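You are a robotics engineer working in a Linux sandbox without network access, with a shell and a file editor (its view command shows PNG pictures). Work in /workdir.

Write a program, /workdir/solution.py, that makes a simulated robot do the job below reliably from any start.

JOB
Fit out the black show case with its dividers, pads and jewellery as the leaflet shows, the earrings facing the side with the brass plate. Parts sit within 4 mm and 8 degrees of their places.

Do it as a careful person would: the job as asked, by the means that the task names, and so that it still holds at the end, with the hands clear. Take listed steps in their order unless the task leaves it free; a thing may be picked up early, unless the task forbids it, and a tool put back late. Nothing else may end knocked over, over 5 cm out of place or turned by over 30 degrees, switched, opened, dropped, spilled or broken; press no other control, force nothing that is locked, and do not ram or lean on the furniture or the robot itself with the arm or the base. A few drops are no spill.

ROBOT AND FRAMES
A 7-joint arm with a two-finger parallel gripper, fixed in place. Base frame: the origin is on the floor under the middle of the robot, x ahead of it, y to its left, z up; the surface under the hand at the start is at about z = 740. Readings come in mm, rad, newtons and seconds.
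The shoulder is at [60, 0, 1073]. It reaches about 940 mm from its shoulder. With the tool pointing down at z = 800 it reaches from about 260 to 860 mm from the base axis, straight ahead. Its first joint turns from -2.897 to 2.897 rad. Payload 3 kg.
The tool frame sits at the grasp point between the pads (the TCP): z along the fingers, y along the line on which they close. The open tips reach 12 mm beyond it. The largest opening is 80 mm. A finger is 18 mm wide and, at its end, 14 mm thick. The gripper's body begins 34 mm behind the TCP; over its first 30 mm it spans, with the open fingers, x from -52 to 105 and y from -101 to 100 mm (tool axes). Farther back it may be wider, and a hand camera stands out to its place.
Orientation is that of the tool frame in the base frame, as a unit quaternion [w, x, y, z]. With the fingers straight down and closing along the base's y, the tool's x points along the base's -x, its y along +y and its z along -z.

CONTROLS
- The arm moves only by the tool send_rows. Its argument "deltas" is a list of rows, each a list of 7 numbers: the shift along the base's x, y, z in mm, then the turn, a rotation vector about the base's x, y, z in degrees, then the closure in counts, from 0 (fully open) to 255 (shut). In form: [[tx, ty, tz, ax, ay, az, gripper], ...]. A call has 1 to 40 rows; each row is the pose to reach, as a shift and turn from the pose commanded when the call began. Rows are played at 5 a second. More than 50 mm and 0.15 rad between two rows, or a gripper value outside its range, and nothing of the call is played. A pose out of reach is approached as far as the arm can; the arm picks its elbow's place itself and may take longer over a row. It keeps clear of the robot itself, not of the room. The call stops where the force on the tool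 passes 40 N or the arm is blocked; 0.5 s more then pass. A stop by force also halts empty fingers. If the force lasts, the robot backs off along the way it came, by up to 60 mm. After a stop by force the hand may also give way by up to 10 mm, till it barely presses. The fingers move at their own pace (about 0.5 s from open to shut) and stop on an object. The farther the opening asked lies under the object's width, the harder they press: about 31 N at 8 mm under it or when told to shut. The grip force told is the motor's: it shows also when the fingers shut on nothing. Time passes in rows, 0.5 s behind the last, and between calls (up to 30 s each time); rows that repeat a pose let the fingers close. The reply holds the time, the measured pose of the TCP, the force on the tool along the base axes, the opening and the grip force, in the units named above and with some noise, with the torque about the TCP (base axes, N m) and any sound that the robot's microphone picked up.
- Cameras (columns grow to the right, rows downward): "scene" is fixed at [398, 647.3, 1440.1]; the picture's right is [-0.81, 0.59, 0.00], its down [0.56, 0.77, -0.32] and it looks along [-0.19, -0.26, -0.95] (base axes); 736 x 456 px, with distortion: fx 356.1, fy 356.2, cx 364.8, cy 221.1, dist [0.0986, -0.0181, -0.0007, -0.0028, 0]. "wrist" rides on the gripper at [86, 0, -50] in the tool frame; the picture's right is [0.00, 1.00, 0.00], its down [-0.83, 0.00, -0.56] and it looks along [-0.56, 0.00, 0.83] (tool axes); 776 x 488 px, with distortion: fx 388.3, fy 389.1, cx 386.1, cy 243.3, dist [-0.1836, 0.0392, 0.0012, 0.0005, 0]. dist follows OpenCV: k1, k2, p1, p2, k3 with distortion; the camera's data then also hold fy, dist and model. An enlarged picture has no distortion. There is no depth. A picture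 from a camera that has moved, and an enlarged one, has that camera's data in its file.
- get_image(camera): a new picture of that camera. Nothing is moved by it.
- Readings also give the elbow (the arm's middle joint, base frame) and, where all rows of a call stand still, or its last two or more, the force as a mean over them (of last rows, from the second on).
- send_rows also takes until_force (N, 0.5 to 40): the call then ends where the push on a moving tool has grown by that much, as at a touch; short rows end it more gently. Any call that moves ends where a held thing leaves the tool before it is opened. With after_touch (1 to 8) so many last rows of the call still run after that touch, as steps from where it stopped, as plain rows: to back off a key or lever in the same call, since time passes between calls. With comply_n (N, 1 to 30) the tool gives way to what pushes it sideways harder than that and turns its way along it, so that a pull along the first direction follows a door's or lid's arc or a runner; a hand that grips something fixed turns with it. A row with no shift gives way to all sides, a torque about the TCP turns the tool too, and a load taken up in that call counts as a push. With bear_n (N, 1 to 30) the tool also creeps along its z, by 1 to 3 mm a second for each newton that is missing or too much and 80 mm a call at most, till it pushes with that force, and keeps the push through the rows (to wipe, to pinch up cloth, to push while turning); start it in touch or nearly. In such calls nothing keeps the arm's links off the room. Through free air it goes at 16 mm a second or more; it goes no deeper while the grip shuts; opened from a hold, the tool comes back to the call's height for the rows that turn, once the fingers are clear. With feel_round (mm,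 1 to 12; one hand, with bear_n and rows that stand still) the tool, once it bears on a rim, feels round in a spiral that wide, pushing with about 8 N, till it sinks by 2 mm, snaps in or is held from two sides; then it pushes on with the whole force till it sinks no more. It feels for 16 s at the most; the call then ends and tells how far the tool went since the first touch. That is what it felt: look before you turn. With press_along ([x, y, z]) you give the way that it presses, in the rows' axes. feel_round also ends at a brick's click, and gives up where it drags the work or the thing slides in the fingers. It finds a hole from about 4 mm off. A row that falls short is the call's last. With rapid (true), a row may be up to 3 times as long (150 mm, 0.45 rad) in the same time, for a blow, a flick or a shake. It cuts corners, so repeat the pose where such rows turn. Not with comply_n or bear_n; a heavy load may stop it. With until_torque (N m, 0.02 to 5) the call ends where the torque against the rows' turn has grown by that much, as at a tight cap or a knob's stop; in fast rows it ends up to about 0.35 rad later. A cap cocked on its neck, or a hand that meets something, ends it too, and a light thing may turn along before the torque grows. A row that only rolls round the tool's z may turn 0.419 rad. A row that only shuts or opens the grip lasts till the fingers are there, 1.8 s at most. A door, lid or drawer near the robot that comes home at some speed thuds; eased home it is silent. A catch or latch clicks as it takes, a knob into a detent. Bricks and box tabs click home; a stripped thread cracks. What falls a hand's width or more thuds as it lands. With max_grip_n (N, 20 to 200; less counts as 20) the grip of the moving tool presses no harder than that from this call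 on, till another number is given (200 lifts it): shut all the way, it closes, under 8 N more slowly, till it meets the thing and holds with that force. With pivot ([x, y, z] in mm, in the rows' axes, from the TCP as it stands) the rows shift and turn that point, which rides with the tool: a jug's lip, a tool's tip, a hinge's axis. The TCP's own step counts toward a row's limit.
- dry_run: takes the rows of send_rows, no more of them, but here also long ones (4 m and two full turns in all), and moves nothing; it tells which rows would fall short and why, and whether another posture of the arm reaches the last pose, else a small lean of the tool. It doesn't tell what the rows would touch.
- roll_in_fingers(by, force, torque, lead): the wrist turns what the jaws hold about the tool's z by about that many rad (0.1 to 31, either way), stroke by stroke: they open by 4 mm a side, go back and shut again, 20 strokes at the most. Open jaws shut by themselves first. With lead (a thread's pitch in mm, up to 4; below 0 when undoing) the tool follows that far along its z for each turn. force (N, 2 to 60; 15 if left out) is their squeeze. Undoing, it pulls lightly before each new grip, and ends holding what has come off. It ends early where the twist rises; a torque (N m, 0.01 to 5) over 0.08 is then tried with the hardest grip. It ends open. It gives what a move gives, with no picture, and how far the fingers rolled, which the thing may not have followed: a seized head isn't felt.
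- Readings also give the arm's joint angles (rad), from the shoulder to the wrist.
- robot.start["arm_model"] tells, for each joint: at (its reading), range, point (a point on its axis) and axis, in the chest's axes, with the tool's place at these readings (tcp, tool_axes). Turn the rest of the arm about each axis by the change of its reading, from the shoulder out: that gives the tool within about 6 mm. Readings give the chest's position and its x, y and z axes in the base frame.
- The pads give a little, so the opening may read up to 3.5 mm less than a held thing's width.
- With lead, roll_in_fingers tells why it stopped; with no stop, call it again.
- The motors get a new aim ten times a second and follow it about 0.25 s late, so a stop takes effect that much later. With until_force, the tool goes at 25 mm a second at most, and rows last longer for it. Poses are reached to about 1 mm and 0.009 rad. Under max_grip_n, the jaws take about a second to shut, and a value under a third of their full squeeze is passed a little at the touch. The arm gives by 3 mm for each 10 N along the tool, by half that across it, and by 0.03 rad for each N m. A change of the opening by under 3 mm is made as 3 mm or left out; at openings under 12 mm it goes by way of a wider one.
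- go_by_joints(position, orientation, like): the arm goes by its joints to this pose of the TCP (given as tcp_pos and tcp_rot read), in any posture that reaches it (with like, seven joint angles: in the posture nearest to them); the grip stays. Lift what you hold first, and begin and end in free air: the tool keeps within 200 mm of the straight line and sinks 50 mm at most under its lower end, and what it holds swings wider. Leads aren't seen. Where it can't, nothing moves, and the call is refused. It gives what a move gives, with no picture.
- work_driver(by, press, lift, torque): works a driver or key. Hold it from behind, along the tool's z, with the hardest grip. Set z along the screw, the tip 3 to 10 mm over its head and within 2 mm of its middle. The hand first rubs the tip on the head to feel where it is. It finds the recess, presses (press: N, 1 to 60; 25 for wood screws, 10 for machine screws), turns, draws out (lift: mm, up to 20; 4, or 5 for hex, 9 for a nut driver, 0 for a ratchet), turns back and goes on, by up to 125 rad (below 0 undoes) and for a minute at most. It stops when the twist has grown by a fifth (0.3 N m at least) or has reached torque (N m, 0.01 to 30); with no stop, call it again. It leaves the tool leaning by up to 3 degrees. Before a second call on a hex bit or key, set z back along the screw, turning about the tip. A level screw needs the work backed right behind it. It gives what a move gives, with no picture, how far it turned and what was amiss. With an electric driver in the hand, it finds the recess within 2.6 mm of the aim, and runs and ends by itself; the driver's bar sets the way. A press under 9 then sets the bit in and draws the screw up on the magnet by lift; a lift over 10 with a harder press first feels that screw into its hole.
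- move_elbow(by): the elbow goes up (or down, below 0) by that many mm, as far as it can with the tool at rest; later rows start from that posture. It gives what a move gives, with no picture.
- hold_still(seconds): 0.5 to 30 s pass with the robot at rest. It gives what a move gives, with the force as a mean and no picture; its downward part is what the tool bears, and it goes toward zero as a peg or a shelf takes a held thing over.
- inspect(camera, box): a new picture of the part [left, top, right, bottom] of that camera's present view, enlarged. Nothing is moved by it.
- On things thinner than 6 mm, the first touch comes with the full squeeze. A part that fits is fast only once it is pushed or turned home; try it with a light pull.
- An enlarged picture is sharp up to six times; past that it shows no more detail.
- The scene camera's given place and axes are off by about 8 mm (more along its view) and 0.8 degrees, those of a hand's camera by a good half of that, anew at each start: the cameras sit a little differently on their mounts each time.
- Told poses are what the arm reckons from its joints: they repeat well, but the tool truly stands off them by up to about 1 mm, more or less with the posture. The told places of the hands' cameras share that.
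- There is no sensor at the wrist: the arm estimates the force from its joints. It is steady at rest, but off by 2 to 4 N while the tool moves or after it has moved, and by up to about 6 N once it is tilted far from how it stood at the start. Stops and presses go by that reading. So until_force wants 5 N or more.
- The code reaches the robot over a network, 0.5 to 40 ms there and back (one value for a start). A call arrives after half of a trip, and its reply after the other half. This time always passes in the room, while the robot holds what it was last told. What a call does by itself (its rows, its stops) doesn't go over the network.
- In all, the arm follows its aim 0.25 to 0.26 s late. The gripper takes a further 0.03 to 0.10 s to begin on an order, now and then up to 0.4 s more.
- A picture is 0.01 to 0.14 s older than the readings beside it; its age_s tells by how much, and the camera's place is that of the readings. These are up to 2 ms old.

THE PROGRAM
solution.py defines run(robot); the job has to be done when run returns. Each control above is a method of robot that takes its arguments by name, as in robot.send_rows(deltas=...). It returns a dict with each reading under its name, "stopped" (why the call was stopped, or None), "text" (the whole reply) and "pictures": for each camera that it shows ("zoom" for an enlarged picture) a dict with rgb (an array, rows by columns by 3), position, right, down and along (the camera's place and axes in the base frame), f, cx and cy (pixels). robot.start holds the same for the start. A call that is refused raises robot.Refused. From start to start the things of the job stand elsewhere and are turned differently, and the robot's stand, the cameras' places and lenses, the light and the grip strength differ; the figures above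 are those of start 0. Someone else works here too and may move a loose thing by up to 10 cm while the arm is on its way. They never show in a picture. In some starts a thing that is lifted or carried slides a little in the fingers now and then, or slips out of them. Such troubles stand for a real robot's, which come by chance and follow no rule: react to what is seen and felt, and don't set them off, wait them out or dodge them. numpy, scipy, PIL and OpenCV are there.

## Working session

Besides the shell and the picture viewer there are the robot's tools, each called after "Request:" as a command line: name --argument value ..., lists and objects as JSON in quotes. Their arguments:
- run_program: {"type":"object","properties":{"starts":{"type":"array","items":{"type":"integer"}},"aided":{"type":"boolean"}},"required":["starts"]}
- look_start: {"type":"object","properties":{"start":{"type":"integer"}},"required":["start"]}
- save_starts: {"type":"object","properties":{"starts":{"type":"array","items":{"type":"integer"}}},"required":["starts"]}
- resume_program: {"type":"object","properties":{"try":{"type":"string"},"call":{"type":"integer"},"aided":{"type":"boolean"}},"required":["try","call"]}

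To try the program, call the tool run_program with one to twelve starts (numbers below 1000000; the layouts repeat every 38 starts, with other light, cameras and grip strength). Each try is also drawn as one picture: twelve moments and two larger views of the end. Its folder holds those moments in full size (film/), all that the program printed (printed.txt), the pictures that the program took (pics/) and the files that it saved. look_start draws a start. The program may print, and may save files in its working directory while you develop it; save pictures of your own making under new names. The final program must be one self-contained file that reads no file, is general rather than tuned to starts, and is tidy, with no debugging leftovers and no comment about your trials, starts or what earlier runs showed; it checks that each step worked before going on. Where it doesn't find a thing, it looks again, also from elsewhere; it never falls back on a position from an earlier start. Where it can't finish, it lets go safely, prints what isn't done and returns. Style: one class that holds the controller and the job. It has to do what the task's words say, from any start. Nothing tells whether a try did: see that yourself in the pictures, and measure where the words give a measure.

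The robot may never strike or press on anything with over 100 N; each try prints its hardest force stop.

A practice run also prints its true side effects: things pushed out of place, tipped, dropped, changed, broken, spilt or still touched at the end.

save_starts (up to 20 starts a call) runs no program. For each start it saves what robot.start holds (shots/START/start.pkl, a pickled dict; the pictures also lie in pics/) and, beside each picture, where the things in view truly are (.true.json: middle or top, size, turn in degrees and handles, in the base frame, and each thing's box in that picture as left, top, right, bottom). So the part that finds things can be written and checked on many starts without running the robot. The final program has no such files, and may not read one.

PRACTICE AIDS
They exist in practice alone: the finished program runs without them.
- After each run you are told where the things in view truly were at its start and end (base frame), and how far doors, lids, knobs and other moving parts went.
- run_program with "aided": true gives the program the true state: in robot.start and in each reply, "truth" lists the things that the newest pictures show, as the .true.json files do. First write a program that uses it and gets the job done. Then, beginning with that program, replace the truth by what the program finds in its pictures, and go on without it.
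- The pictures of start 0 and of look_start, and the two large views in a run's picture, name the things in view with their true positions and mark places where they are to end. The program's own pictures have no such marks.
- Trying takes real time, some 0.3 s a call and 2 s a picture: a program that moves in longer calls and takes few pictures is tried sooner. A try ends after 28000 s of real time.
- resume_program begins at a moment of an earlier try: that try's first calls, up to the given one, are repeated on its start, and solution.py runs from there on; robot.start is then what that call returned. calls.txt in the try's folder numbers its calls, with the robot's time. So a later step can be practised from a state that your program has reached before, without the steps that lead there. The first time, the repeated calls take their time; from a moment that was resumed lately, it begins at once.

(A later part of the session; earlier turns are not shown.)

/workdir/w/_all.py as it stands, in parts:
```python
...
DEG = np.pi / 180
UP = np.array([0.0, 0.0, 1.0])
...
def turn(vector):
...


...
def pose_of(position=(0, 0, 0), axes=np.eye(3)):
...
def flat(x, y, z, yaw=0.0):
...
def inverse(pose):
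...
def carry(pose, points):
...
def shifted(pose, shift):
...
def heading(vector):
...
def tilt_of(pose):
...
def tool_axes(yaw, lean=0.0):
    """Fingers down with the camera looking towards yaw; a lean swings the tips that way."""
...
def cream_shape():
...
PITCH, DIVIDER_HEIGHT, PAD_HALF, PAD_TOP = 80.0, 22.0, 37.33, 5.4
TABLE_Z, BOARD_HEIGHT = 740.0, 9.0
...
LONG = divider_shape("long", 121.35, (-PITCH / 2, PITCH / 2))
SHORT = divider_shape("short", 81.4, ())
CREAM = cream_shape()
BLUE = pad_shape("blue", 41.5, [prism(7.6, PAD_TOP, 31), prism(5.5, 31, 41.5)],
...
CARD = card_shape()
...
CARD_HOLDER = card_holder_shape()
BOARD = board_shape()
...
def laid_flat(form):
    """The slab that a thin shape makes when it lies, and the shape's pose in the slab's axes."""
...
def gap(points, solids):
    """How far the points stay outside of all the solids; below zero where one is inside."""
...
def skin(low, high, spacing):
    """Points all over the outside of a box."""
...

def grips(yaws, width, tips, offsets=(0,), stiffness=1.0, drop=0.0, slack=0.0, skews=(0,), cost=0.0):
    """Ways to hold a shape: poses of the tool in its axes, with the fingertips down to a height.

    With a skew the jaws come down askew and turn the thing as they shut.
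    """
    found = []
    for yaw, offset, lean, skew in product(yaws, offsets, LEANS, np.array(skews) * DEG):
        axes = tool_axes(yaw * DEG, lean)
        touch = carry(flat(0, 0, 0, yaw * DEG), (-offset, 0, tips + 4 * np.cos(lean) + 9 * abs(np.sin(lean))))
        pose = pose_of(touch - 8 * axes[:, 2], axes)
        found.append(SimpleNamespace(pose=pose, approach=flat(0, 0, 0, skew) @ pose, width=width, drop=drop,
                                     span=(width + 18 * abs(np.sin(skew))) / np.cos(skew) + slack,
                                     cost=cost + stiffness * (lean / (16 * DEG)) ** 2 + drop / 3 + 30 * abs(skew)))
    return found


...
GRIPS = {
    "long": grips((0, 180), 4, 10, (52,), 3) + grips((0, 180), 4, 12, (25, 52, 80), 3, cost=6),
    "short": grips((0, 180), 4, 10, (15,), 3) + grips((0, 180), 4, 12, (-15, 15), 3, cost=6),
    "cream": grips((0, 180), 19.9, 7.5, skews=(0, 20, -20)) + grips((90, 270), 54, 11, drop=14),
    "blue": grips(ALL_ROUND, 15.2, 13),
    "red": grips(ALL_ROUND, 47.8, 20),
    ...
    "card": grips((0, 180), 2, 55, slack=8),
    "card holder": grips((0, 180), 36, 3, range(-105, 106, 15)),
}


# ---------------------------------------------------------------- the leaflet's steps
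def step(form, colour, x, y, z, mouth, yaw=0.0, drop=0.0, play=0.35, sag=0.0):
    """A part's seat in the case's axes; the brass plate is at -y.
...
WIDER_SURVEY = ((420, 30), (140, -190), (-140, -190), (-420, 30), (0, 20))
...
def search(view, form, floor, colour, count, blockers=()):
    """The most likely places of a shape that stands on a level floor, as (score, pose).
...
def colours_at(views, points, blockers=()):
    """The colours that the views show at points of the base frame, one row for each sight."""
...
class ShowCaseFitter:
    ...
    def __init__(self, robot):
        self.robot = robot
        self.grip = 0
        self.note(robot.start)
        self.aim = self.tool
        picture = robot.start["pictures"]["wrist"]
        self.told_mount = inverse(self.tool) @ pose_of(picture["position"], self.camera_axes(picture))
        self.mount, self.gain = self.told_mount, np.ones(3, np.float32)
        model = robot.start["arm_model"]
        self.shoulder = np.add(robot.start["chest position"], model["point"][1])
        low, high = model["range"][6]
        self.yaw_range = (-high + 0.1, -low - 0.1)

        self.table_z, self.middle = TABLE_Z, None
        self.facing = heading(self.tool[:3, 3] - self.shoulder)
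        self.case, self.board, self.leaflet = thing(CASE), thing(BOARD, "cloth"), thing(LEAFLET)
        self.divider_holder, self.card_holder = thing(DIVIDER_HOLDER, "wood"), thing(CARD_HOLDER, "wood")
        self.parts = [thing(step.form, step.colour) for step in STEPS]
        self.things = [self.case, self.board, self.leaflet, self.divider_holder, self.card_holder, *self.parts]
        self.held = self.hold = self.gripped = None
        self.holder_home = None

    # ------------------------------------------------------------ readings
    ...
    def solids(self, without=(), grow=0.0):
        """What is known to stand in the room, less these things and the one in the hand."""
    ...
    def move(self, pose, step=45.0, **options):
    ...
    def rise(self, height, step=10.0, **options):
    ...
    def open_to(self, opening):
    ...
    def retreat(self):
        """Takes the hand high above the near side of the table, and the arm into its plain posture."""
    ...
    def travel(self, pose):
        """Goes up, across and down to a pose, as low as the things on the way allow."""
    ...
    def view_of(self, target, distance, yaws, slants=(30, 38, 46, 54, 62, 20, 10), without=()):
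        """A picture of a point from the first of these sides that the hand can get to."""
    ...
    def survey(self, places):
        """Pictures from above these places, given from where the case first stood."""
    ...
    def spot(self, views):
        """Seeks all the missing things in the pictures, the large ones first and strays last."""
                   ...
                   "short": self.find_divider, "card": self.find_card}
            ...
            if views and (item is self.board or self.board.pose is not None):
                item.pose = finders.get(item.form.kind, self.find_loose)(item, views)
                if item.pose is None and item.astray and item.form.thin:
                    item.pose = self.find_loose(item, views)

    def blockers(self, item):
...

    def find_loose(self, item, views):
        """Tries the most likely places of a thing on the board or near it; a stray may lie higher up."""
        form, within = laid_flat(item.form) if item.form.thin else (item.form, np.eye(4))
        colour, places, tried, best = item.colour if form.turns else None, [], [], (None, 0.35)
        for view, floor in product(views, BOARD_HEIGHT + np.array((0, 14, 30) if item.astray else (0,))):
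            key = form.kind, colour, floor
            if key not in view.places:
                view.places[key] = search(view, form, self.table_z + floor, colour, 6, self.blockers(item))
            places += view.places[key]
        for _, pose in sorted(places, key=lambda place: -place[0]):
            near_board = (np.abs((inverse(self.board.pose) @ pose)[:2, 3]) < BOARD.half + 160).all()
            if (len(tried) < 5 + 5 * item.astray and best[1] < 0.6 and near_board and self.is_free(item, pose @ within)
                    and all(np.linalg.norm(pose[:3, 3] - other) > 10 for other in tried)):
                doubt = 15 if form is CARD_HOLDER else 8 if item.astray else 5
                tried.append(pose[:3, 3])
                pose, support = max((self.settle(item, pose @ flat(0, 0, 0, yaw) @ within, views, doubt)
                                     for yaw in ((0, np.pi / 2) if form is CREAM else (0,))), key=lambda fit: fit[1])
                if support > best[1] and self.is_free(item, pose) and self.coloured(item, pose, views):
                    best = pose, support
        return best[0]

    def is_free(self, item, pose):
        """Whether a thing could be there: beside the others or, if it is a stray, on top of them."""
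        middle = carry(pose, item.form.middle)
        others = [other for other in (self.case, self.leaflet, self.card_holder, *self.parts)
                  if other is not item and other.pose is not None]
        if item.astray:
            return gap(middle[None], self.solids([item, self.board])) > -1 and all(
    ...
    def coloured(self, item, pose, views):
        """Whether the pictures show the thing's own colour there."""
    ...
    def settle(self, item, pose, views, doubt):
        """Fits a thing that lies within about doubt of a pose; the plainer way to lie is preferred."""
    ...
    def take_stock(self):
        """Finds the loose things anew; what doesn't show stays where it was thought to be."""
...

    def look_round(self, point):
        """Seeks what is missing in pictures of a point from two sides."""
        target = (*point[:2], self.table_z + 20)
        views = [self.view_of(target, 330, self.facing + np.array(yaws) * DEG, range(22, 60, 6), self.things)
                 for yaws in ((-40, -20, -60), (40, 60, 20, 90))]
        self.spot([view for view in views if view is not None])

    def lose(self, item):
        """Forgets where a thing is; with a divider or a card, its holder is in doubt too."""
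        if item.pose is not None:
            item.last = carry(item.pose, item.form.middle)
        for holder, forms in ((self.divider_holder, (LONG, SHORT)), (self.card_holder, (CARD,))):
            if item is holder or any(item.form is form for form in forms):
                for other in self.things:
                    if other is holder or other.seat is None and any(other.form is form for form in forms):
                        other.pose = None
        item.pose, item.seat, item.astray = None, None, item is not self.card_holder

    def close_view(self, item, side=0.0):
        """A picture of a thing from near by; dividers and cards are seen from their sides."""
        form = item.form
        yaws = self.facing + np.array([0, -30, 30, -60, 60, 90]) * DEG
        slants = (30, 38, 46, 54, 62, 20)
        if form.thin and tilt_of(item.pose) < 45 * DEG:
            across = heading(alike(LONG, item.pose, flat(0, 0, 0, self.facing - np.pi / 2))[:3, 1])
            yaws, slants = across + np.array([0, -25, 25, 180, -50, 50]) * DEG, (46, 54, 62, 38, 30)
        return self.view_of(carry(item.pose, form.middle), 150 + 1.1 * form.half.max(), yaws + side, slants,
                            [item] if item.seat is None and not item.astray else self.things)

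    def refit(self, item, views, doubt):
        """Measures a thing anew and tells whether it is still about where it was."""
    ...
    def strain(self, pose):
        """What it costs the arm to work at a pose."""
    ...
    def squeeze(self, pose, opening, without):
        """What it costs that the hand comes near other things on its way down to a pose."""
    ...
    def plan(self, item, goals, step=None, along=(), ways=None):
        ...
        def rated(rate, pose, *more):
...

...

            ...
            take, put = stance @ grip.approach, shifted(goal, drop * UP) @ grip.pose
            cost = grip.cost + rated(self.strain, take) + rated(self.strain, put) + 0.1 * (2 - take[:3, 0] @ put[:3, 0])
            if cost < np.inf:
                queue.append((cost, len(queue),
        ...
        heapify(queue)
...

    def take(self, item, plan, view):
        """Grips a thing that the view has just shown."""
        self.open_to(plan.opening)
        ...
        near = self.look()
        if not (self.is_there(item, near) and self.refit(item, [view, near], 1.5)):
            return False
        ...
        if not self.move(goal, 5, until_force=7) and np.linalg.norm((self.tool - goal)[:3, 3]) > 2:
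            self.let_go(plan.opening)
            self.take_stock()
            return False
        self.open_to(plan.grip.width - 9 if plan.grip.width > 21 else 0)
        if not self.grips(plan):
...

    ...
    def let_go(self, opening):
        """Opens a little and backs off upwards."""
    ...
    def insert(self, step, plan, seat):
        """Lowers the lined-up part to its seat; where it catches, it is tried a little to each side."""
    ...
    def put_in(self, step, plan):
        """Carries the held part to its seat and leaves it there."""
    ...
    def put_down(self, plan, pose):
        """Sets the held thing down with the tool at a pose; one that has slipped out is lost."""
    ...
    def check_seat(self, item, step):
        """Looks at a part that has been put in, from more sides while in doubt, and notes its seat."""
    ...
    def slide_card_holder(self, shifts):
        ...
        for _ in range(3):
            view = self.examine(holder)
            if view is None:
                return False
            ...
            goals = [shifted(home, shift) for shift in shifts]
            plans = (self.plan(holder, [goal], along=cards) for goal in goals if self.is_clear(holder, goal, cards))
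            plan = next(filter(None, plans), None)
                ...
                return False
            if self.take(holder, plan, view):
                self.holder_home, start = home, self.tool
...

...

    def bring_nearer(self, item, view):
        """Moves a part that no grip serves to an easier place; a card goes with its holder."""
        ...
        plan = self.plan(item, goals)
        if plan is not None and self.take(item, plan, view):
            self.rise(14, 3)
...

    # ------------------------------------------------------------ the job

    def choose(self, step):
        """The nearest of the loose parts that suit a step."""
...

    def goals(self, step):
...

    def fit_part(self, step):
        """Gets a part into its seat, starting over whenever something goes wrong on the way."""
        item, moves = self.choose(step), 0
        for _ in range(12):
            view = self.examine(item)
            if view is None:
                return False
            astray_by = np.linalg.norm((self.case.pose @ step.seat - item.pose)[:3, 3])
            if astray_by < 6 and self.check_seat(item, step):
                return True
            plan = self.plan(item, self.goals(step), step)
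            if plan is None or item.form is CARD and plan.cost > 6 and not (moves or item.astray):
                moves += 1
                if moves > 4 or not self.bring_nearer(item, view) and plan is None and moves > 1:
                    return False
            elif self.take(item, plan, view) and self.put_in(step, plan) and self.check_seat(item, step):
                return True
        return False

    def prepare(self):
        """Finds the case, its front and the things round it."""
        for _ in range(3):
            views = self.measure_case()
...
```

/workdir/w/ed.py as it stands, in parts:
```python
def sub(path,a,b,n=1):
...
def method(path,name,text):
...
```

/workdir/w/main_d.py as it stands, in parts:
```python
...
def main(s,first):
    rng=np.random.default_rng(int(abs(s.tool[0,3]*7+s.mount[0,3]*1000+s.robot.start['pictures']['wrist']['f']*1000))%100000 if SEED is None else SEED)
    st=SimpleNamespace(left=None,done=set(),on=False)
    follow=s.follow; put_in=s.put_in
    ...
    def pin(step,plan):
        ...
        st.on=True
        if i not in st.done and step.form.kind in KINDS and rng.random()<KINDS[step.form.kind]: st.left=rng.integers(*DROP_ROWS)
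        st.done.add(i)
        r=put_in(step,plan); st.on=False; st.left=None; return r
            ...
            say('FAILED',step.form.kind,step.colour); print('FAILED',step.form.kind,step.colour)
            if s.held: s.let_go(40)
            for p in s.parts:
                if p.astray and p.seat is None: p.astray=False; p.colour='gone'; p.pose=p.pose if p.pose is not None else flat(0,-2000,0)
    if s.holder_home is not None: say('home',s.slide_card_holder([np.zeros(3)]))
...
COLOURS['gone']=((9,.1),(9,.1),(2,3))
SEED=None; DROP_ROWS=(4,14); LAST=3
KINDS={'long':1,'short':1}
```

View /workdir/w/m.png

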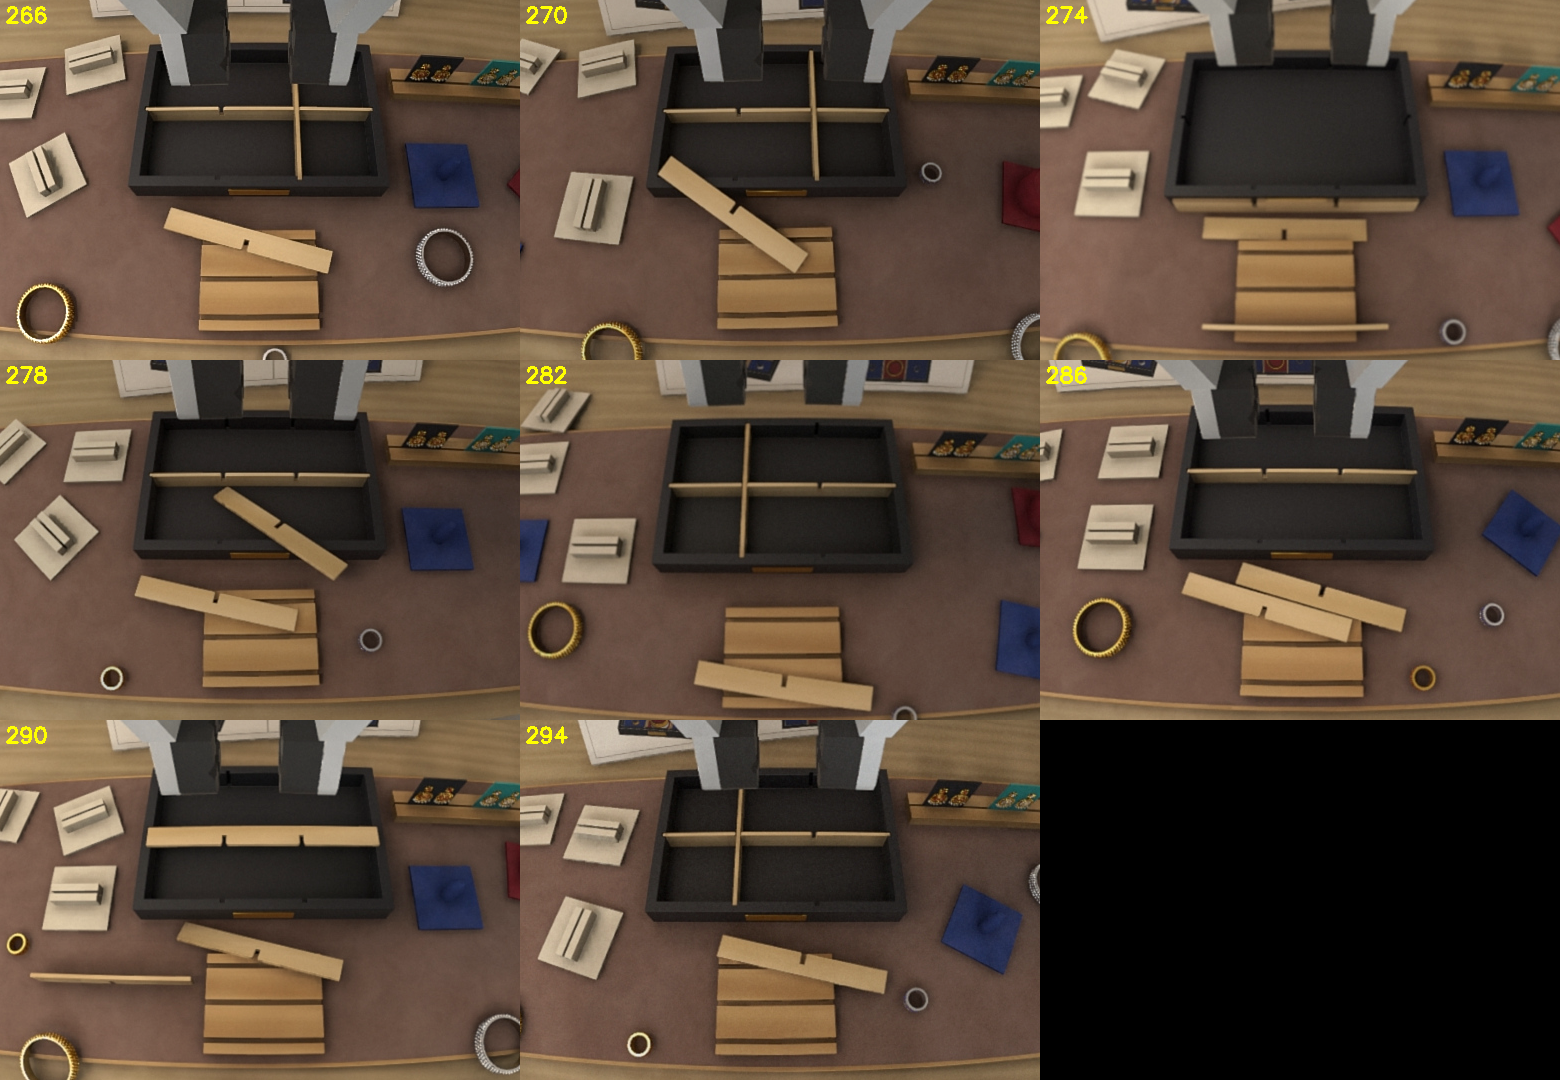

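```bash
cd /workdir; sed -n '/== step 2/,$p' runs/024_start270/dev.txt | cut -c1-200 | grep -v 'STRAY\|held\|miss' | head -50; echo; head -30 runs/024_start290/dev.txt | cut -c1-200;  head -30 runs/024_start274/dev.txt | cut -c1-200
```

```text
== step 2 short/pale wood call 117 t 184 real 286
   examine pale wood short -> view28 ring:0.80 ring:0.83 ring:0.80 shor:0.94 shor:0.94 shor:0.94  v28
   plan pale wood short short/pale wood -> plan(c7.7 lean 11/0 yaw 136/45 open 16)   v28
   take pale wood short plan(c7.7 lean 11/0 yaw 136/45 open 16) -> True shor:0.88 shor:0.88 open 3.2 v29
DROP pale wood short row 0 at [495.4 190.9 827.3] call 141
   travel P(626.2 286.3 839.0 y-134.99 t180.0) -> False   v29
   line_up short/pale wood P(0.0 0.0 0.0 y0.00 t0.0) -> None   v29
   examine pale wood short -> view32 divi:0.74 shor:0.98 shor:0.98 shor:0.92 shor:0.92  v32
   plan pale wood short short/pale wood -> plan(c1.2 lean 0/0 yaw 136/45 open 16)   v32
   ! call 161 stopped in row 9: touch F [0.6, -0.7, 0.7] open 16.0 at [499.1, 193.3, 781.1] 
      elbow 81.7
      elbow 37.6 P(707.0 5.1 1056.6 y-134.92 t167.3) P(707.8 4.8 1057.0 y-135.02 t167.5)
   take pale wood short plan(c1.2 lean 0/0 yaw 136/45 open 16) -> False bang:0.74 bang:0.76 ring:0.80 ring:0.82 ring:0.80 shor:0.92 open 16.0 v36
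   examine pale wood short -> view37 shor:0.94 shor:0.94  v37
   plan pale wood short short/pale wood -> plan(c1.2 lean 0/0 yaw 136/45 open 16)   v37
   ! call 184 stopped in row 9: touch F [-0.5, -0.1, 0.3] open 16.0 at [498.5, 194.3, 781.2] 
   take pale wood short plan(c1.2 lean 0/0 yaw 136/45 open 16) -> False bang:0.77 bang:0.77 ring:0.81 ring:0.81 ring:0.81 shor:0.92 open 16.0 v41
   examine pale wood short -> view42 shor:0.94 shor:0.94  v42
   plan pale wood short short/pale wood -> plan(c1.2 lean 0/0 yaw 136/45 open 16)   v42
   ! call 206 stopped in row 9: touch F [-0.9, -0.5, 1.4] open 16.0 at [498.7, 195.2, 781.2] 
      elbow 72.3
      elbow 60.3 P(707.9 4.2 1056.8 y-134.78 t167.3) P(707.8 4.8 1057.0 y-135.02 t167.5)
   take pale wood short plan(c1.2 lean 0/0 yaw 136/45 open 16) -> False bang:0.74 bang:0.70 ring:0.80 ring:0.82 ring:0.80 shor:0.93 open 16.0 v46
   examine pale wood short -> view47 shor:0.93 shor:0.93  v47
   plan pale wood short short/pale wood -> plan(c1.2 lean 0/0 yaw 136/45 open 16)   v47
   ! call 229 stopped in row 9: touch F [-0.5, -0.7, 1.2] open 16.0 at [499.3, 192.5, 780.9] 
      elbow 79.1
      elbow 29.2 P(707.3 4.6 1057.0 y-134.94 t167.6) P(707.8 4.8 1057.0 y-135.02 t167.5)
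   take pale wood short plan(c1.2 lean 0/0 yaw 136/45 open 16) -> False bang:0.75 bang:0.75 ring:0.80 ring:0.80 ring:0.80 shor:0.91 open 16.0 v51
   examine pale wood short -> view52 shor:0.92 shor:0.92  v52
   plan pale wood short short/pale wood -> plan(c1.2 lean 0/0 yaw 136/45 open 16)   v52
   ! call 252 stopped in row 9: the force on the tool passed its limit at 40 N (the readings are from after the stop); the commanded pose is now the measured one F [-0.4, -1.3, -0.8] open 16.0 at [498
   take pale wood short plan(c1.2 lean 0/0 yaw 136/45 open 16) -> False bang:0.78 bang:0.78 ring:0.81 ring:0.79 ring:0.81 shor:0.83 open 16.0 v56
   examine pale wood short -> view57 shor:0.93 shor:0.93  v57
   plan pale wood short short/pale wood -> plan(c1.2 lean 0/0 yaw 136/45 open 16)   v57
   ! call 274 stopped in row 9: touch F [-0.8, -0.4, 1.8] open 16.0 at [498.4, 193.8, 781.1] 
   take pale wood short plan(c1.2 lean 0/0 yaw 136/45 open 16) -> False bang:0.75 bang:0.75 ring:0.80 ring:0.79 ring:0.80 shor:0.93 open 16.0 v61
   examine pale wood short -> view62 shor:0.96 shor:0.96  v62
   plan pale wood short short/pale wood -> plan(c1.2 lean 0/0 yaw 136/45 open 16)   v62
   ! call 296 stopped in row 9: touch F [0.0, -0.5, 1.7] open 16.0 at [499.0, 193.3, 781.0] 
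      elbow 84.7
      elbow 45.9 P(707.3 4.5 1057.1 y-134.80 t167.3) P(707.8 4.8 1057.0 y-135.02 t167.5)
   take pale wood short plan(c1.2 lean 0/0 yaw 136/45 open 16) -> False bang:0.77 bang:0.77 ring:0.81 ring:0.83 ring:0.81 shor:0.94 open 16.0 v66
   examine pale wood short -> view67 shor:0.93 shor:0.93  v67
   plan pale wood short short/pale wood -> plan(c1.2 lean 0/0 yaw 136/45 open 16)   v67
   ! call 319 stopped in row 9: touch F [0.7, -1.4, 1.3] open 16.0 at [498.3, 195.5, 781.0] 
   take pale wood short plan(c1.2 lean 0/0 yaw 136/45 open 16) -> False bang:0.76 bang:0.76 ring:0.79 ring:0.83 ring:0.79 shor:0.93 open 16.0 v71
   examine pale wood short -> view72 shor:0.93 shor:0.93  v72
   plan pale wood short short/pale wood -> plan(c7.8 lean 11/0 yaw 136/45 open 16)   v72
   take pale wood short plan(c7.8 lean 11/0 yaw 136/45 open 16) -> True shor:0.88 shor:0.88 open 3.2 v73

prepare True []
== step 0 long/pale wood call 32 t 38 real 157
   examine pale wood long -> view8 long:0.99  v8
   plan pale wood long long/pale wood -> plan(c0.8 lean 0/0 yaw 92/92 open 16)   v8
   take pale wood long plan(c0.8 lean 0/0 yaw 92/92 open 16) -> True long:0.97 open 3.1 v9
DROP pale wood long row 7 at [ 557.1 -106.1  836.8] call 45
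   travel P(557.0 -105.4 836.9 y-88.24 t180.0) -> False   v9
   line_up long/pale wood P(0.0 0.0 0.0 y180.00 t0.0) -> None   v9
      retreat P(440.1 12.3 1039.3 y-178.05 t180.0) P(440.0 11.8 1039.9 y-178.21 t180.0) [0.028,-0.48,0.003,2.64]
   examine pale wood long -> view12 shor:0.96 long:0.28 long:0.98 long:0.98 long:0.93 long:0.88  v12
  STRAY pale wood long found [552.91 -56.93 769.5 ] tilt 121 board [ 3. 62. 30.] truth ([547.0, -54.0, 781.0], -88.0, 90, [779.0, 783.0])
   plan pale wood long long/pale wood -> None   v12
   plan pale wood long -> None   v12
   bring_nearer pale wood long view12 -> False   v12
   examine pale wood long -> view13 long:0.87 long:0.89  v13
  STRAY pale wood long found [554.26 -55.56 766.96] tilt 119 board [ 2. 64. 27.] truth ([547.0, -54.0, 781.0], -88.0, 90, [779.0, 783.0])
   plan pale wood long long/pale wood -> None   v13
   plan pale wood long -> None   v13
   bring_nearer pale wood long view13 -> False   v13
   fit_part long/pale wood -> False long:0.98 long:0.98 long:0.93 long:0.88 long:0.87 long:0.89  v13
FAILED long pale wood
== step 1 short/pale wood call 67 t 118 real 218
      elbow -83.6
      elbow -82.2 P(324.8 -57.7 921.8 y-178.29 t175.2) P(324.6 -57.9 921.3 y-178.19 t175.3)
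   examine pale wood short -> view14 shor:0.99  v14
   plan pale wood short short/pale wood -> plan(c1.7 lean 8/8 yaw 92/2 open 16)   v14
   take pale wood short plan(c1.7 lean 8/8 yaw 92/2 open 16) -> True shor:0.97 open 3.1 v15
DROP pale wood short row 6 at [434.  -47.5 831.7] call 80
   travel P(538.0 -13.9 838.0 y-178.24 t172.0) -> False   v15
   line_up short/pale wood P(0.0 0.0 0.0 y180.00 t0.0) -> None   v15
prepare True []
== step 0 long/pale wood call 32 t 38 real 159
      retreat P(330.5 267.2 1040.0 y-135.23 t179.9) P(330.1 267.3 1039.8 y-135.31 t180.0) [0.764,-0.482,0.016,2.64]
   examine pale wood long -> view8 long:0.97  v8
   plan pale wood long long/pale wood -> plan(c0.7 lean 0/0 yaw 135/135 open 16)   v8
   take pale wood long plan(c0.7 lean 0/0 yaw 135/135 open 16) -> True long:0.96 open 3.1 v9
DROP pale wood long row 3 at [503.3 305.  834.3] call 48
   travel P(528.1 329.1 836.8 y-45.29 t180.0) -> False   v9
   line_up long/pale wood P(0.0 0.0 0.0 y180.00 t0.0) -> None   v9
   refit pale wood long 4 -> False long:0.44 long:0.34  v12
   refit pale wood long 4 -> False long:0.64 long:0.70  v16
   examine pale wood long -> view22 long:0.23 long:0.14 long:0.31 long:0.09 long:0.67 long:0.67  v22
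  STRAY pale wood long found [413.35 293.85 786.76] tilt 117 board [ -4. -42.  47.] truth ([426.0, 302.0, 760.0], -45.0, 8, [749.0, 771.0])
   plan pale wood long long/pale wood -> None   v22
   plan pale wood long -> None   v22
   bring_nearer pale wood long view22 -> False   v22
   refit pale wood long 4 -> False long:0.72 long:0.89  v23
   refit pale wood long 4 -> False long:0.94 long:0.94  v26
   refit pale wood long 4 -> False long:0.75 long:0.79  v30
   refit pale wood long 4 -> False long:0.32 long:0.17  v36
   refit pale wood long 4 -> False long:0.91 long:0.93  v40
   examine pale wood long -> None long:0.30 long:0.27 long:0.45 long:0.45 long:0.91 long:0.93  v40
  STRAY pale wood long MISSING [428.98 291.35 774.58] tilt -1 board [  9. -32.  35.] truth ([426.0, 302.0, 760.0], -45.0, 8, [749.0, 771.0])
   fit_part long/pale wood -> False long:0.30 long:0.27 long:0.45 long:0.45 long:0.91 long:0.93  v40
FAILED long pale wood
== step 1 short/pale wood call 175 t 394 real 607
   examine pale wood short -> view44 ring:0.57 ring:0.61 ring:0.57 shor:0.92 shor:0.92 shor:0.92  v44
  STRAY pale wood short found [367.13 243.5  765.04] tilt 2 board [  -1. -110.   26.] truth ([367.0, 243.0, 765.0], -45.0, 0, [754.0, 776.0])
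   plan pale wood short short/pale wood -> plan(c0.4 lean 0/0 yaw 134/45 open 16)   v44
   take pale wood short plan(c0.4 lean 0/0 yaw 134/45 open 16) -> True shor:0.93 shor:0.93 open 3.1 v45
```

```bash
cd /workdir; cp -r src /tmp/src_024; cat > /tmp/e.py <<'E'
import sys; sys.path.insert(0,'/workdir/w')
from ed import *
# geometry
sub('a','''def grips(yaws, width, tips, offsets=(0,), stiffness=1.0, drop=0.0, slack=0.0, skews=(0,), cost=0.0):''',
'''def grips(yaws, width, tips, offsets=(0,), stiffness=1.0, drop=0.0, slack=0.0, skews=(0,), cost=0.0, frame=np.eye(4)):''')
sub('a','''    With a skew the jaws come down askew and turn the thing as they shut.
''','''    With a skew the jaws come down askew and turn the thing as they shut. For a shape that
    doesn't stand on its foot, frame is the level floor under it.
''')
sub('a','''        found.append(SimpleNamespace(pose=pose, approach=flat(0, 0, 0, skew) @ pose, width=width, drop=drop,
                                     span=(width + 18 * abs(np.sin(skew))) / np.cos(skew) + slack,''',
'''        found.append(SimpleNamespace(pose=frame @ pose, approach=frame @ flat(0, 0, 0, skew) @ pose, width=width,
                                     span=(width + 18 * abs(np.sin(skew))) / np.cos(skew) + slack, drop=drop,''')
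sub('a','''    "card holder": grips((0, 180), 36, 3, range(-105, 106, 15)),
''','''    "card holder": grips((0, 180), 36, 3, range(-105, 106, 15)),
    "fallen divider": [grip for tips, offset in product((1, 2.2), range(-60, 61, 20)) for grip in grips(
        (0, 180), DIVIDER_HEIGHT, tips, (offset,), 3, cost=4 * tips + abs(offset) / 30, frame=inverse(laid_flat(LONG)[1]))],
''')
sub('a','''CREAM = cream_shape()''','''NOTCHES = {"long": [(x, 0, z) for x, z in product((-40, 40), (15, 18))], "short": [(0, 0, 4), (0, 0, 7)]}
CREAM = cream_shape()''')
sub('c','''        self.holder_home = None
''','''        self.holder_home, self.blocked = None, []
''')
# finding
sub('d','''                if item.pose is None and item.astray and item.form.thin:
                    item.pose = self.find_loose(item, views)
''','''                if item.astray and item.form.thin:
                    item.pose = self.find_loose(item, views)
''')
method('d','find_loose','''
    def find_loose(self, item, views):
        """Tries the most likely places of a thing on the board or near it; a stray may lie higher up."""
        ways = [(item.form, np.eye(4), BOARD_HEIGHT)]
        if item.astray:
            form, within = laid_flat(item.form) if item.form.thin else ways[0][:2]
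            ways += [(form, within, BOARD_HEIGHT + floor) for floor in (0, 14, 30)[not item.form.thin:]]
        colour, tried, best = item.colour if item.form.turns else None, [], (None, 0.35)
        places = [] if item.pose is None else [(np.inf, item.pose)]
        for view, (form, within, floor) in product(views, ways):
            key = form.kind, colour, floor
            if key not in view.places:
                view.places[key] = search(view, form, self.table_z + floor, colour, 6, self.blockers(item))
            places += [(score, pose @ within) for score, pose in view.places[key]]
        for _, pose in sorted(places, key=lambda place: -place[0]):
            middle = carry(pose, item.form.middle)
            if (len(tried) < 5 + 7 * item.astray and best[1] < (0.85 if item.form.thin else 0.6)
                    and (np.abs(carry(inverse(self.board.pose), middle)[:2]) < BOARD.half + 160).all()
                    and self.is_free(item, pose) and all(np.linalg.norm(middle - other) > 10 for other in tried)):
                doubt = 15 if item.form is CARD_HOLDER else 8 if item.astray else 5
                tried.append(middle)
                pose, support = max((self.settle(item, pose @ flat(0, 0, 0, yaw), views, doubt)
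                                     for yaw in ((0, np.pi / 2) if item.form is CREAM else (0,))), key=lambda fit: fit[1])
                if support > best[1] and self.is_free(item, pose) and self.coloured(item, pose, views):
                    best = pose, support
        return best[0]
''')
method('d','look_round','''
    def look_round(self, point):
        """Seeks what is missing in pictures of a point from three sides."""
        target = (*point[:2], self.table_z + 20)
        views = [self.view_of(target, 330, self.facing + np.array(yaws) * DEG, slants, self.things)
                 for yaws, slants in (((170, 140), (20, 10, 0)), ((50, 70, 30, 90), range(22, 60, 6)),
                                      ((-40, -20, -60), range(22, 60, 6)))]
        self.spot([view for view in views[::-1] if view is not None])
''')
method('d','lose','''
    def lose(self, item):
        """Forgets where a thing is; if a divider or card has gone from its holder, that is in doubt too."""
        if item.pose is not None:
            item.last = carry(item.pose, item.form.middle)
        for holder, forms in ((self.divider_holder, (LONG, SHORT)), (self.card_holder, (CARD,))):
            if item is holder or not item.astray and any(item.form is form for form in forms):
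                for other in self.things:
                    if other is holder or other.seat is None and any(other.form is form for form in forms):
                        other.pose = None
        item.pose, item.seat, item.astray = None, None, item is not self.card_holder
''')
method('d','close_view','''
    def close_view(self, item, side=0.0):
        """A picture of a thing from near by; dividers and cards are seen from their sides."""
        form = item.form
        yaws = self.facing + np.array([0, -30, 30, -60, 60, 90]) * DEG
        slants = (46, 54, 62, 38, 30) if form.thin and tilt_of(item.pose) < 45 * DEG else (30, 38, 46, 54, 62, 20, 10)
        if form.thin:
            skew = (heading(item.pose[:3, 0]) - self.facing) % np.pi - np.pi / 2
            yaws = self.facing + skew + np.array([0, -25, 25, 180, -50, 50]) * DEG
        return self.view_of(carry(item.pose, form.middle), 150 + 1.1 * form.half.max(), yaws + side, slants,
                            [item] if item.seat is None and not item.astray else self.things)
''')
method('d','examine','''
    def right_way_up(self, item, views):
        """Turns a divider's pose over if the pictures show its notches on the other side."""
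        def contrast(pose):
            sights = [[colours_at([view], carry(pose, np.add([point], (x, 0, 0)))) for x in (0, -7, 7)]
                      for view, point in product(views, NOTCHES[item.form.kind])]
            return sum(np.linalg.norm(notch - (left + right) / 2) for notch, left, right in sights
                       if len(notch) and len(left) and len(right)) * (2 + pose[2, 2])

        item.pose = max(item.pose, item.pose @ pose_of(DIVIDER_HEIGHT * UP, turn([np.pi, 0, 0])), key=contrast)

    def examine(self, item):
        """Measures a thing from near by, a stray from both sides, and returns the pictures.

        If it has gone, it is sought where it last was, then all over the board, then round the board.
        """
        for search_for_it in (lambda: None, lambda: item.last is None or self.look_round(item.last),
                              self.take_stock, lambda: self.spot(self.survey(WIDER_SURVEY)), self.take_stock):
            search_for_it()
            if item.pose is not None:
                views = [self.close_view(item, side) for side in (np.pi, 0)[not item.astray:]]
                views = [view for view in views[::-1] if view is not None]
                if not views:
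                    self.retreat()
                elif self.refit(item, views, 7 if item.astray else 4):
                    if item.astray and item.form.kind in NOTCHES:
                        self.right_way_up(item, views)
                    return views
            self.lose(item)
        return None
''')
# job
sub('e','''            cost = grip.cost + rated(self.strain, take) + rated(self.strain, put) + 0.1 * (2 - take[:3, 0] @ put[:3, 0])
''','''            cost = (grip.cost + rated(self.strain, take) + rated(self.strain, put) + 0.1 * (2 - take[:3, 0] @ put[:3, 0])
                    + 10 * sum(np.linalg.norm((take - pose)[:3, 3]) < 10 and abs(take[:3, 1] @ pose[:3, 1]) > 0.9
                               for pose in self.blocked))
''')
sub('e','''    def take(self, item, plan, view):
        """Grips a thing that the view has just shown."""''','''    def take(self, item, plan, views):
        """Grips a thing that the views have just shown."""''')
sub('e','[view, near], 1.5','[*views, near], 1.5')
sub('e','''            self.let_go(plan.opening)
            self.take_stock()''','''            self.blocked.append(goal)
            self.let_go(plan.opening)
            self.take_stock()''')
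sub('e','''        self.let_go(plan.opening)
        if not held:
            self.lose(item)
''','''        self.let_go(min(plan.opening, plan.release))
        if not held:
            item.astray = True
            self.lose(item)
''')
sub('e','''            view = self.examine(holder)
            if view is None:''','''            views = self.examine(holder)
            if views is None:''')
sub('e','self.take(holder, plan, view)','self.take(holder, plan, views)')
sub('e','def bring_nearer(self, item, view):','def bring_nearer(self, item, views):')
sub('e','self.take(item, plan, view):','self.take(item, plan, views):')
method('e','is_clear','''
    def is_clear(self, item, pose, along=(), margin=8):
        """Whether a thing has room to stand at a pose."""
        points = carry(pose, skin((*-item.form.half, 4), (*item.form.half, item.form.height), 8))
        return gap(points, self.solids([item, self.board, *along])) > margin
''')
sub('e','''    # ------------------------------------------------------------ the job
''','''    def front_edge(self, along):
        """A place at the foot of the board's front edge; its y points to the board."""
        return self.board.pose @ flat(along, -BOARD.half[1], 0)

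    def pusher(self, item, place):
        """The tool's pose on the table from which the sides of its fingers can push up to the board's edge."""
        def cost(pose):
            return (self.strain(pose) + self.squeeze(pose, 50, [item])
                    + self.squeeze(shifted(pose, 16 * place[:3, 1]), 50, [item, self.board]))

        best = min((place @ pose_of((0, -31, 13.5), tool_axes(yaw)) for yaw in (np.pi / 2, -np.pi / 2)), key=cost)
        return best if cost(best) < np.inf else None

    def push_upright(self, item, place):
        """Pushes the foot of a divider that leans on the board's edge up to that edge."""
        start = self.pusher(item, place)
        self.open_to(50)
        if start is None or not self.travel(shifted(start, 25 * UP)):
            return False
        self.move(start, 3, until_force=6)
        self.move(shifted(self.aim, 20 * place[:3, 1]), 1.2, until_force=5)
        self.move(shifted(self.aim, -6 * place[:3, 1]), 2)
        self.rise(45)
        item.pose = place @ flat(0, -2, 0)
        return True

    def stand_up(self, item, views):
        """Takes a fallen divider one step towards standing, and tells whether there was a way.

        It is laid over the board's front edge, where it tips onto its foot, and then pushed upright.
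        """
        lie = inverse(self.front_edge(0)) @ item.pose
        if -22 < lie[1, 3] < 0 and lie[2, 3] < 5 and lie[1:3, 2].min() > 0.3 and abs(lie[0, 0]) > 0.97:
            return self.push_upright(item, self.front_edge(lie[0, 3]))
        if item.pose[2, 1] > 0:
            item.pose = item.pose @ flat(0, 0, 0, np.pi)
        for place in (self.front_edge(along * side) for along in range(80, 351, 30) for side in (1, -1)):
            goal = place @ flat(0, -4.5, BOARD_HEIGHT + 0.5) @ laid_flat(item.form)[1]
            if self.is_clear(item, goal, margin=4) and self.pusher(item, place) is not None:
                plan = self.plan(item, [goal], ways=GRIPS["fallen divider"])
                if plan is not None:
                    if self.take(item, plan, views) and self.rise(14, 3) is not None and self.put_down(plan, plan.put):
                        item.pose, item.astray = place @ pose_of((0, -14, 1.6), turn([-55 * DEG, 0, 0])), True
                    return True
        return False

    # ------------------------------------------------------------ the job
''')
method('e','fit_part','''
    def fit_part(self, step):
        """Gets a part into its seat, starting over whenever something goes wrong on the way."""
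        item, moves = self.choose(step), 0
        for _ in range(16):
            views = self.examine(item)
            if views is None:
                return False
            astray_by = np.linalg.norm((self.case.pose @ step.seat - item.pose)[:3, 3])
            if astray_by < 6 and self.check_seat(item, step):
                return True
            plan = self.plan(item, self.goals(step), step)
            if plan is None and item.form.kind in NOTCHES and tilt_of(item.pose) > 20 * DEG:
                moves += not self.stand_up(item, views)
            elif plan is None or item.form is CARD and plan.cost > 6 and not (moves or item.astray):
                moves += 1 if self.bring_nearer(item, views) else 2
            elif self.take(item, plan, views) and self.put_in(step, plan) and self.check_seat(item, step):
                return True
            if moves > 3:
                break
        return False
''')
E
python /tmp/e.py; python - <<'E'
s=open('/workdir/w/main_d.py').read()
s=s.replace("if i not in st.done and step","if st.count.get(i,0)<REPEAT and step").replace("st.done.add(i)","st.count[i]=st.count.get(i,0)+1").replace("done=set()","count={}")
s=s.replace("            if s.held: s.let_go(40)\n","            if s.held: s.let_go(40)\n            if STOP: break\n")
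s=s[:s.index("SEED=None")]+"SEED=None; DROP_ROWS=(8,15); LAST=3; REPEAT=1; STOP=True\nKINDS={'long':1,'short':1}\n"
open('/workdir/w/main_d.py','w').write(s)
E
python w/build.py --main w/main_d.py --loud "examine plan take check_seat bring_nearer stand_up push_upright put_down"
```

```text
(no output)
```

Request:
run_program --starts '[267,271,275,279]' --aided true

```text
start 267: the program ran to its end; ended at 518 s after 322 calls; force stops 0; side effects: none; picture: runs/025_start267/film.png
truly, at the start (base frame, mm): black show case middle [568.0, 313.0, 764.0], turned -45.0 degrees; long divider middle [469.0, 214.0, 765.0], turned -45.0 degrees; short divider middle [444.0, 190.0, 765.0], turned -45.0 degrees; short divider middle [419.0, 165.0, 765.0], turned -45.0 degrees; cream slotted pad middle [403.0, 454.0, 758.0], turned 100.0 degrees; pink earring card middle [858.0, 86.0, 785.0], turned -45.0 degrees; cream slotted pad middle [378.0, 587.0, 758.0], turned 26.0 degrees; black earring card middle [738.0, 207.0, 785.0], turned -45.0 degrees; cream slotted pad middle [328.0, 363.0, 758.0], turned -116.0 degrees; teal earring card middle [798.0, 147.0, 785.0], turned -45.0 degrees; blue finger pad middle [248.0, 514.0, 770.0], turned -33.0 degrees; gold band ring middle [262.0, 248.0, 744.0], turned -108.0 degrees; narrow gold bangle middle [177.0, 396.0, 755.0], turned -9.0 degrees; blue finger pad middle [663.0, 125.0, 770.0], turned -45.0 degrees; silver band ring middle [586.0, 58.0, 753.0], turned 53.0 degrees; narrow silver bangle middle [637.0, -68.0, 755.0], turned -50.0 degrees
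truly, at the end (base frame, mm): black show case middle [542.0, 326.0, 764.0], turned -45.0 degrees; long divider middle [543.0, 326.0, 766.0], turned -45.0 degrees; short divider middle [571.0, 298.0, 766.0], turned -135.0 degrees; short divider middle [514.0, 354.0, 766.0], turned 45.0 degrees; cream slotted pad middle [403.0, 455.0, 758.0], turned 100.0 degrees; pink earring card middle [858.0, 86.0, 785.0], turned -45.0 degrees; cream slotted pad middle [378.0, 588.0, 758.0], turned 26.0 degrees; black earring card middle [738.0, 207.0, 785.0], turned -45.0 degrees; cream slotted pad middle [328.0, 364.0, 758.0], turned -116.0 degrees; teal earring card middle [798.0, 147.0, 785.0], turned -45.0 degrees; blue finger pad middle [248.0, 514.0, 770.0], turned -32.0 degrees; gold band ring middle [262.0, 248.0, 744.0], turned -108.0 degrees; narrow gold bangle middle [177.0, 397.0, 755.0], turned -9.0 degrees; blue finger pad middle [663.0, 126.0, 770.0], turned -45.0 degrees; silver band ring middle [587.0, 58.0, 753.0], turned 53.0 degrees; narrow silver bangle middle [637.0, -68.0, 755.0], turned -50.0 degrees
seated 3 real 539

start 271: the program ran to its end; ended at 583 s after 336 calls; force stops 0; side effects: none; picture: runs/025_start271/film.png
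truly, at the start (base frame, mm): black show case middle [447.0, 434.0, 764.0], turned -44.0 degrees; long divider middle [350.0, 334.0, 765.0], turned -44.0 degrees; short divider middle [325.0, 309.0, 765.0], turned -44.0 degrees; short divider middle [301.0, 283.0, 765.0], turned -44.0 degrees; cream slotted pad middle [346.0, 624.0, 758.0], turned 170.0 degrees; pink earring card middle [741.0, 213.0, 785.0], turned -44.0 degrees; cream slotted pad middle [254.0, 720.0, 758.0], turned 55.0 degrees; black earring card middle [619.0, 331.0, 785.0], turned -44.0 degrees; cream slotted pad middle [258.0, 545.0, 758.0], turned -133.0 degrees; teal earring card middle [680.0, 272.0, 785.0], turned -44.0 degrees; blue finger pad middle [92.0, 623.0, 770.0], turned -149.0 degrees; gold band ring middle [226.0, 403.0, 753.0], turned -93.0 degrees; narrow gold bangle middle [42.0, 514.0, 755.0], turned -41.0 degrees; blue finger pad middle [546.0, 248.0, 770.0], turned -44.0 degrees; silver band ring middle [417.0, 220.0, 753.0], turned -65.0 degrees; narrow silver bangle middle [534.0, 103.0, 755.0], turned -65.0 degrees
truly, at the end (base frame, mm): black show case middle [444.0, 431.0, 764.0], turned -43.0 degrees; long divider middle [445.0, 431.0, 766.0], turned -43.0 degrees; short divider middle [409.0, 326.0, 751.0], turned -44.0 degrees; short divider middle [415.0, 459.0, 766.0], turned -133.0 degrees; cream slotted pad middle [346.0, 624.0, 758.0], turned 170.0 degrees; pink earring card middle [741.0, 213.0, 785.0], turned -44.0 degrees; cream slotted pad middle [254.0, 720.0, 758.0], turned 55.0 degrees; black earring card middle [619.0, 331.0, 785.0], turned -44.0 degrees; cream slotted pad middle [258.0, 545.0, 758.0], turned -133.0 degrees; teal earring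 card middle [680.0, 272.0, 785.0], turned -44.0 degrees; blue finger pad middle [92.0, 623.0, 770.0], turned -149.0 degrees; gold band ring middle [227.0, 403.0, 753.0], turned -93.0 degrees; narrow gold bangle middle [42.0, 514.0, 755.0], turned -41.0 degrees; blue finger pad middle [546.0, 248.0, 770.0], turned -44.0 degrees; silver band ring middle [417.0, 220.0, 753.0], turned -65.0 degrees; narrow silver bangle middle [534.0, 103.0, 755.0], turned -65.0 degrees
FAILED short pale wood
seated 2 real 910

start 275: the program ran to its end; ended at 618 s after 389 calls; force stops 0; side effects: none; picture: runs/025_start275/film.png
truly, at the start (base frame, mm): black show case middle [578.0, 285.0, 764.0], turned -45.0 degrees; long divider middle [478.0, 186.0, 765.0], turned -45.0 degrees; short divider middle [453.0, 161.0, 765.0], turned -45.0 degrees; short divider middle [429.0, 137.0, 765.0], turned -45.0 degrees; cream slotted pad middle [493.0, 468.0, 758.0], turned -132.0 degrees; pink earring card middle [867.0, 58.0, 785.0], turned -45.0 degrees; cream slotted pad middle [435.0, 560.0, 758.0], turned 33.0 degrees; black earring card middle [748.0, 178.0, 785.0], turned -45.0 degrees; cream slotted pad middle [391.0, 381.0, 758.0], turned -45.0 degrees; teal earring card middle [807.0, 118.0, 785.0], turned -45.0 degrees; blue finger pad middle [271.0, 558.0, 770.0], turned 124.0 degrees; gold band ring middle [176.0, 380.0, 753.0], turned 175.0 degrees; narrow gold bangle middle [299.0, 335.0, 755.0], turned -102.0 degrees; blue finger pad middle [699.0, 105.0, 770.0], turned 59.0 degrees; silver band ring middle [344.0, 247.0, 753.0], turned 98.0 degrees; narrow silver bangle middle [670.0, -112.0, 755.0], turned -77.0 degrees
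truly, at the end (base frame, mm): black show case middle [578.0, 285.0, 764.0], turned -45.0 degrees; long divider middle [578.0, 285.0, 766.0], turned -45.0 degrees; short divider middle [606.0, 257.0, 766.0], turned 45.0 degrees; short divider middle [550.0, 314.0, 766.0], turned -135.0 degrees; cream slotted pad middle [493.0, 468.0, 758.0], turned -132.0 degrees; pink earring card middle [867.0, 58.0, 785.0], turned -45.0 degrees; cream slotted pad middle [436.0, 560.0, 758.0], turned 33.0 degrees; black earring card middle [748.0, 178.0, 785.0], turned -45.0 degrees; cream slotted pad middle [391.0, 381.0, 758.0], turned -45.0 degrees; teal earring card middle [807.0, 118.0, 785.0], turned -45.0 degrees; blue finger pad middle [271.0, 558.0, 770.0], turned 124.0 degrees; gold band ring middle [176.0, 381.0, 753.0], turned 175.0 degrees; narrow gold bangle middle [299.0, 335.0, 755.0], turned -102.0 degrees; blue finger pad middle [700.0, 105.0, 770.0], turned 59.0 degrees; silver band ring middle [344.0, 247.0, 753.0], turned 98.0 degrees; narrow silver bangle middle [670.0, -112.0, 755.0], turned -77.0 degrees
seated 3 real 653

start 279: the program ran to its end; ended at 753 s after 442 calls; force stops 0; side effects: none; picture: runs/025_start279/film.png
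truly, at the start (base frame, mm): black show case middle [607.0, 394.0, 764.0], turned -45.0 degrees; long divider middle [507.0, 295.0, 765.0], turned -45.0 degrees; short divider middle [483.0, 270.0, 765.0], turned -45.0 degrees; short divider middle [458.0, 246.0, 765.0], turned -45.0 degrees; cream slotted pad middle [498.0, 567.0, 758.0], turned -45.0 degrees; pink earring card middle [896.0, 167.0, 785.0], turned -45.0 degrees; cream slotted pad middle [477.0, 688.0, 757.0], turned 73.0 degrees; black earring card middle [777.0, 288.0, 785.0], turned -45.0 degrees; cream slotted pad middle [394.0, 495.0, 758.0], turned 172.0 degrees; teal earring card middle [837.0, 227.0, 785.0], turned -45.0 degrees; blue finger pad middle [341.0, 633.0, 770.0], turned 136.0 degrees; gold band ring middle [257.0, 500.0, 753.0], turned -83.0 degrees; narrow gold bangle middle [276.0, 390.0, 754.0], turned -115.0 degrees; blue finger pad middle [702.0, 206.0, 770.0], turned -45.0 degrees; silver band ring middle [359.0, 300.0, 750.0], turned 26.0 degrees; narrow silver bangle middle [638.0, 68.0, 755.0], turned -112.0 degrees
truly, at the end (base frame, mm): black show case middle [607.0, 394.0, 764.0], turned -45.0 degrees; long divider middle [607.0, 394.0, 766.0], turned -45.0 degrees; short divider middle [636.0, 365.0, 766.0], turned 45.0 degrees; short divider middle [579.0, 422.0, 766.0], turned -135.0 degrees; cream slotted pad middle [498.0, 567.0, 758.0], turned -45.0 degrees; pink earring card middle [896.0, 167.0, 785.0], turned -45.0 degrees; cream slotted pad middle [478.0, 688.0, 757.0], turned 73.0 degrees; black earring card middle [776.0, 287.0, 785.0], turned -45.0 degrees; cream slotted pad middle [394.0, 495.0, 758.0], turned 172.0 degrees; teal earring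 card middle [836.0, 227.0, 785.0], turned -45.0 degrees; blue finger pad middle [341.0, 633.0, 770.0], turned 136.0 degrees; gold band ring middle [257.0, 500.0, 753.0], turned -83.0 degrees; narrow gold bangle middle [276.0, 389.0, 754.0], turned -115.0 degrees; blue finger pad middle [702.0, 206.0, 770.0], turned -45.0 degrees; silver band ring middle [359.0, 300.0, 750.0], turned 26.0 degrees; narrow silver bangle middle [638.0, 68.0, 755.0], turned -112.0 degrees
seated 3 real 668
```

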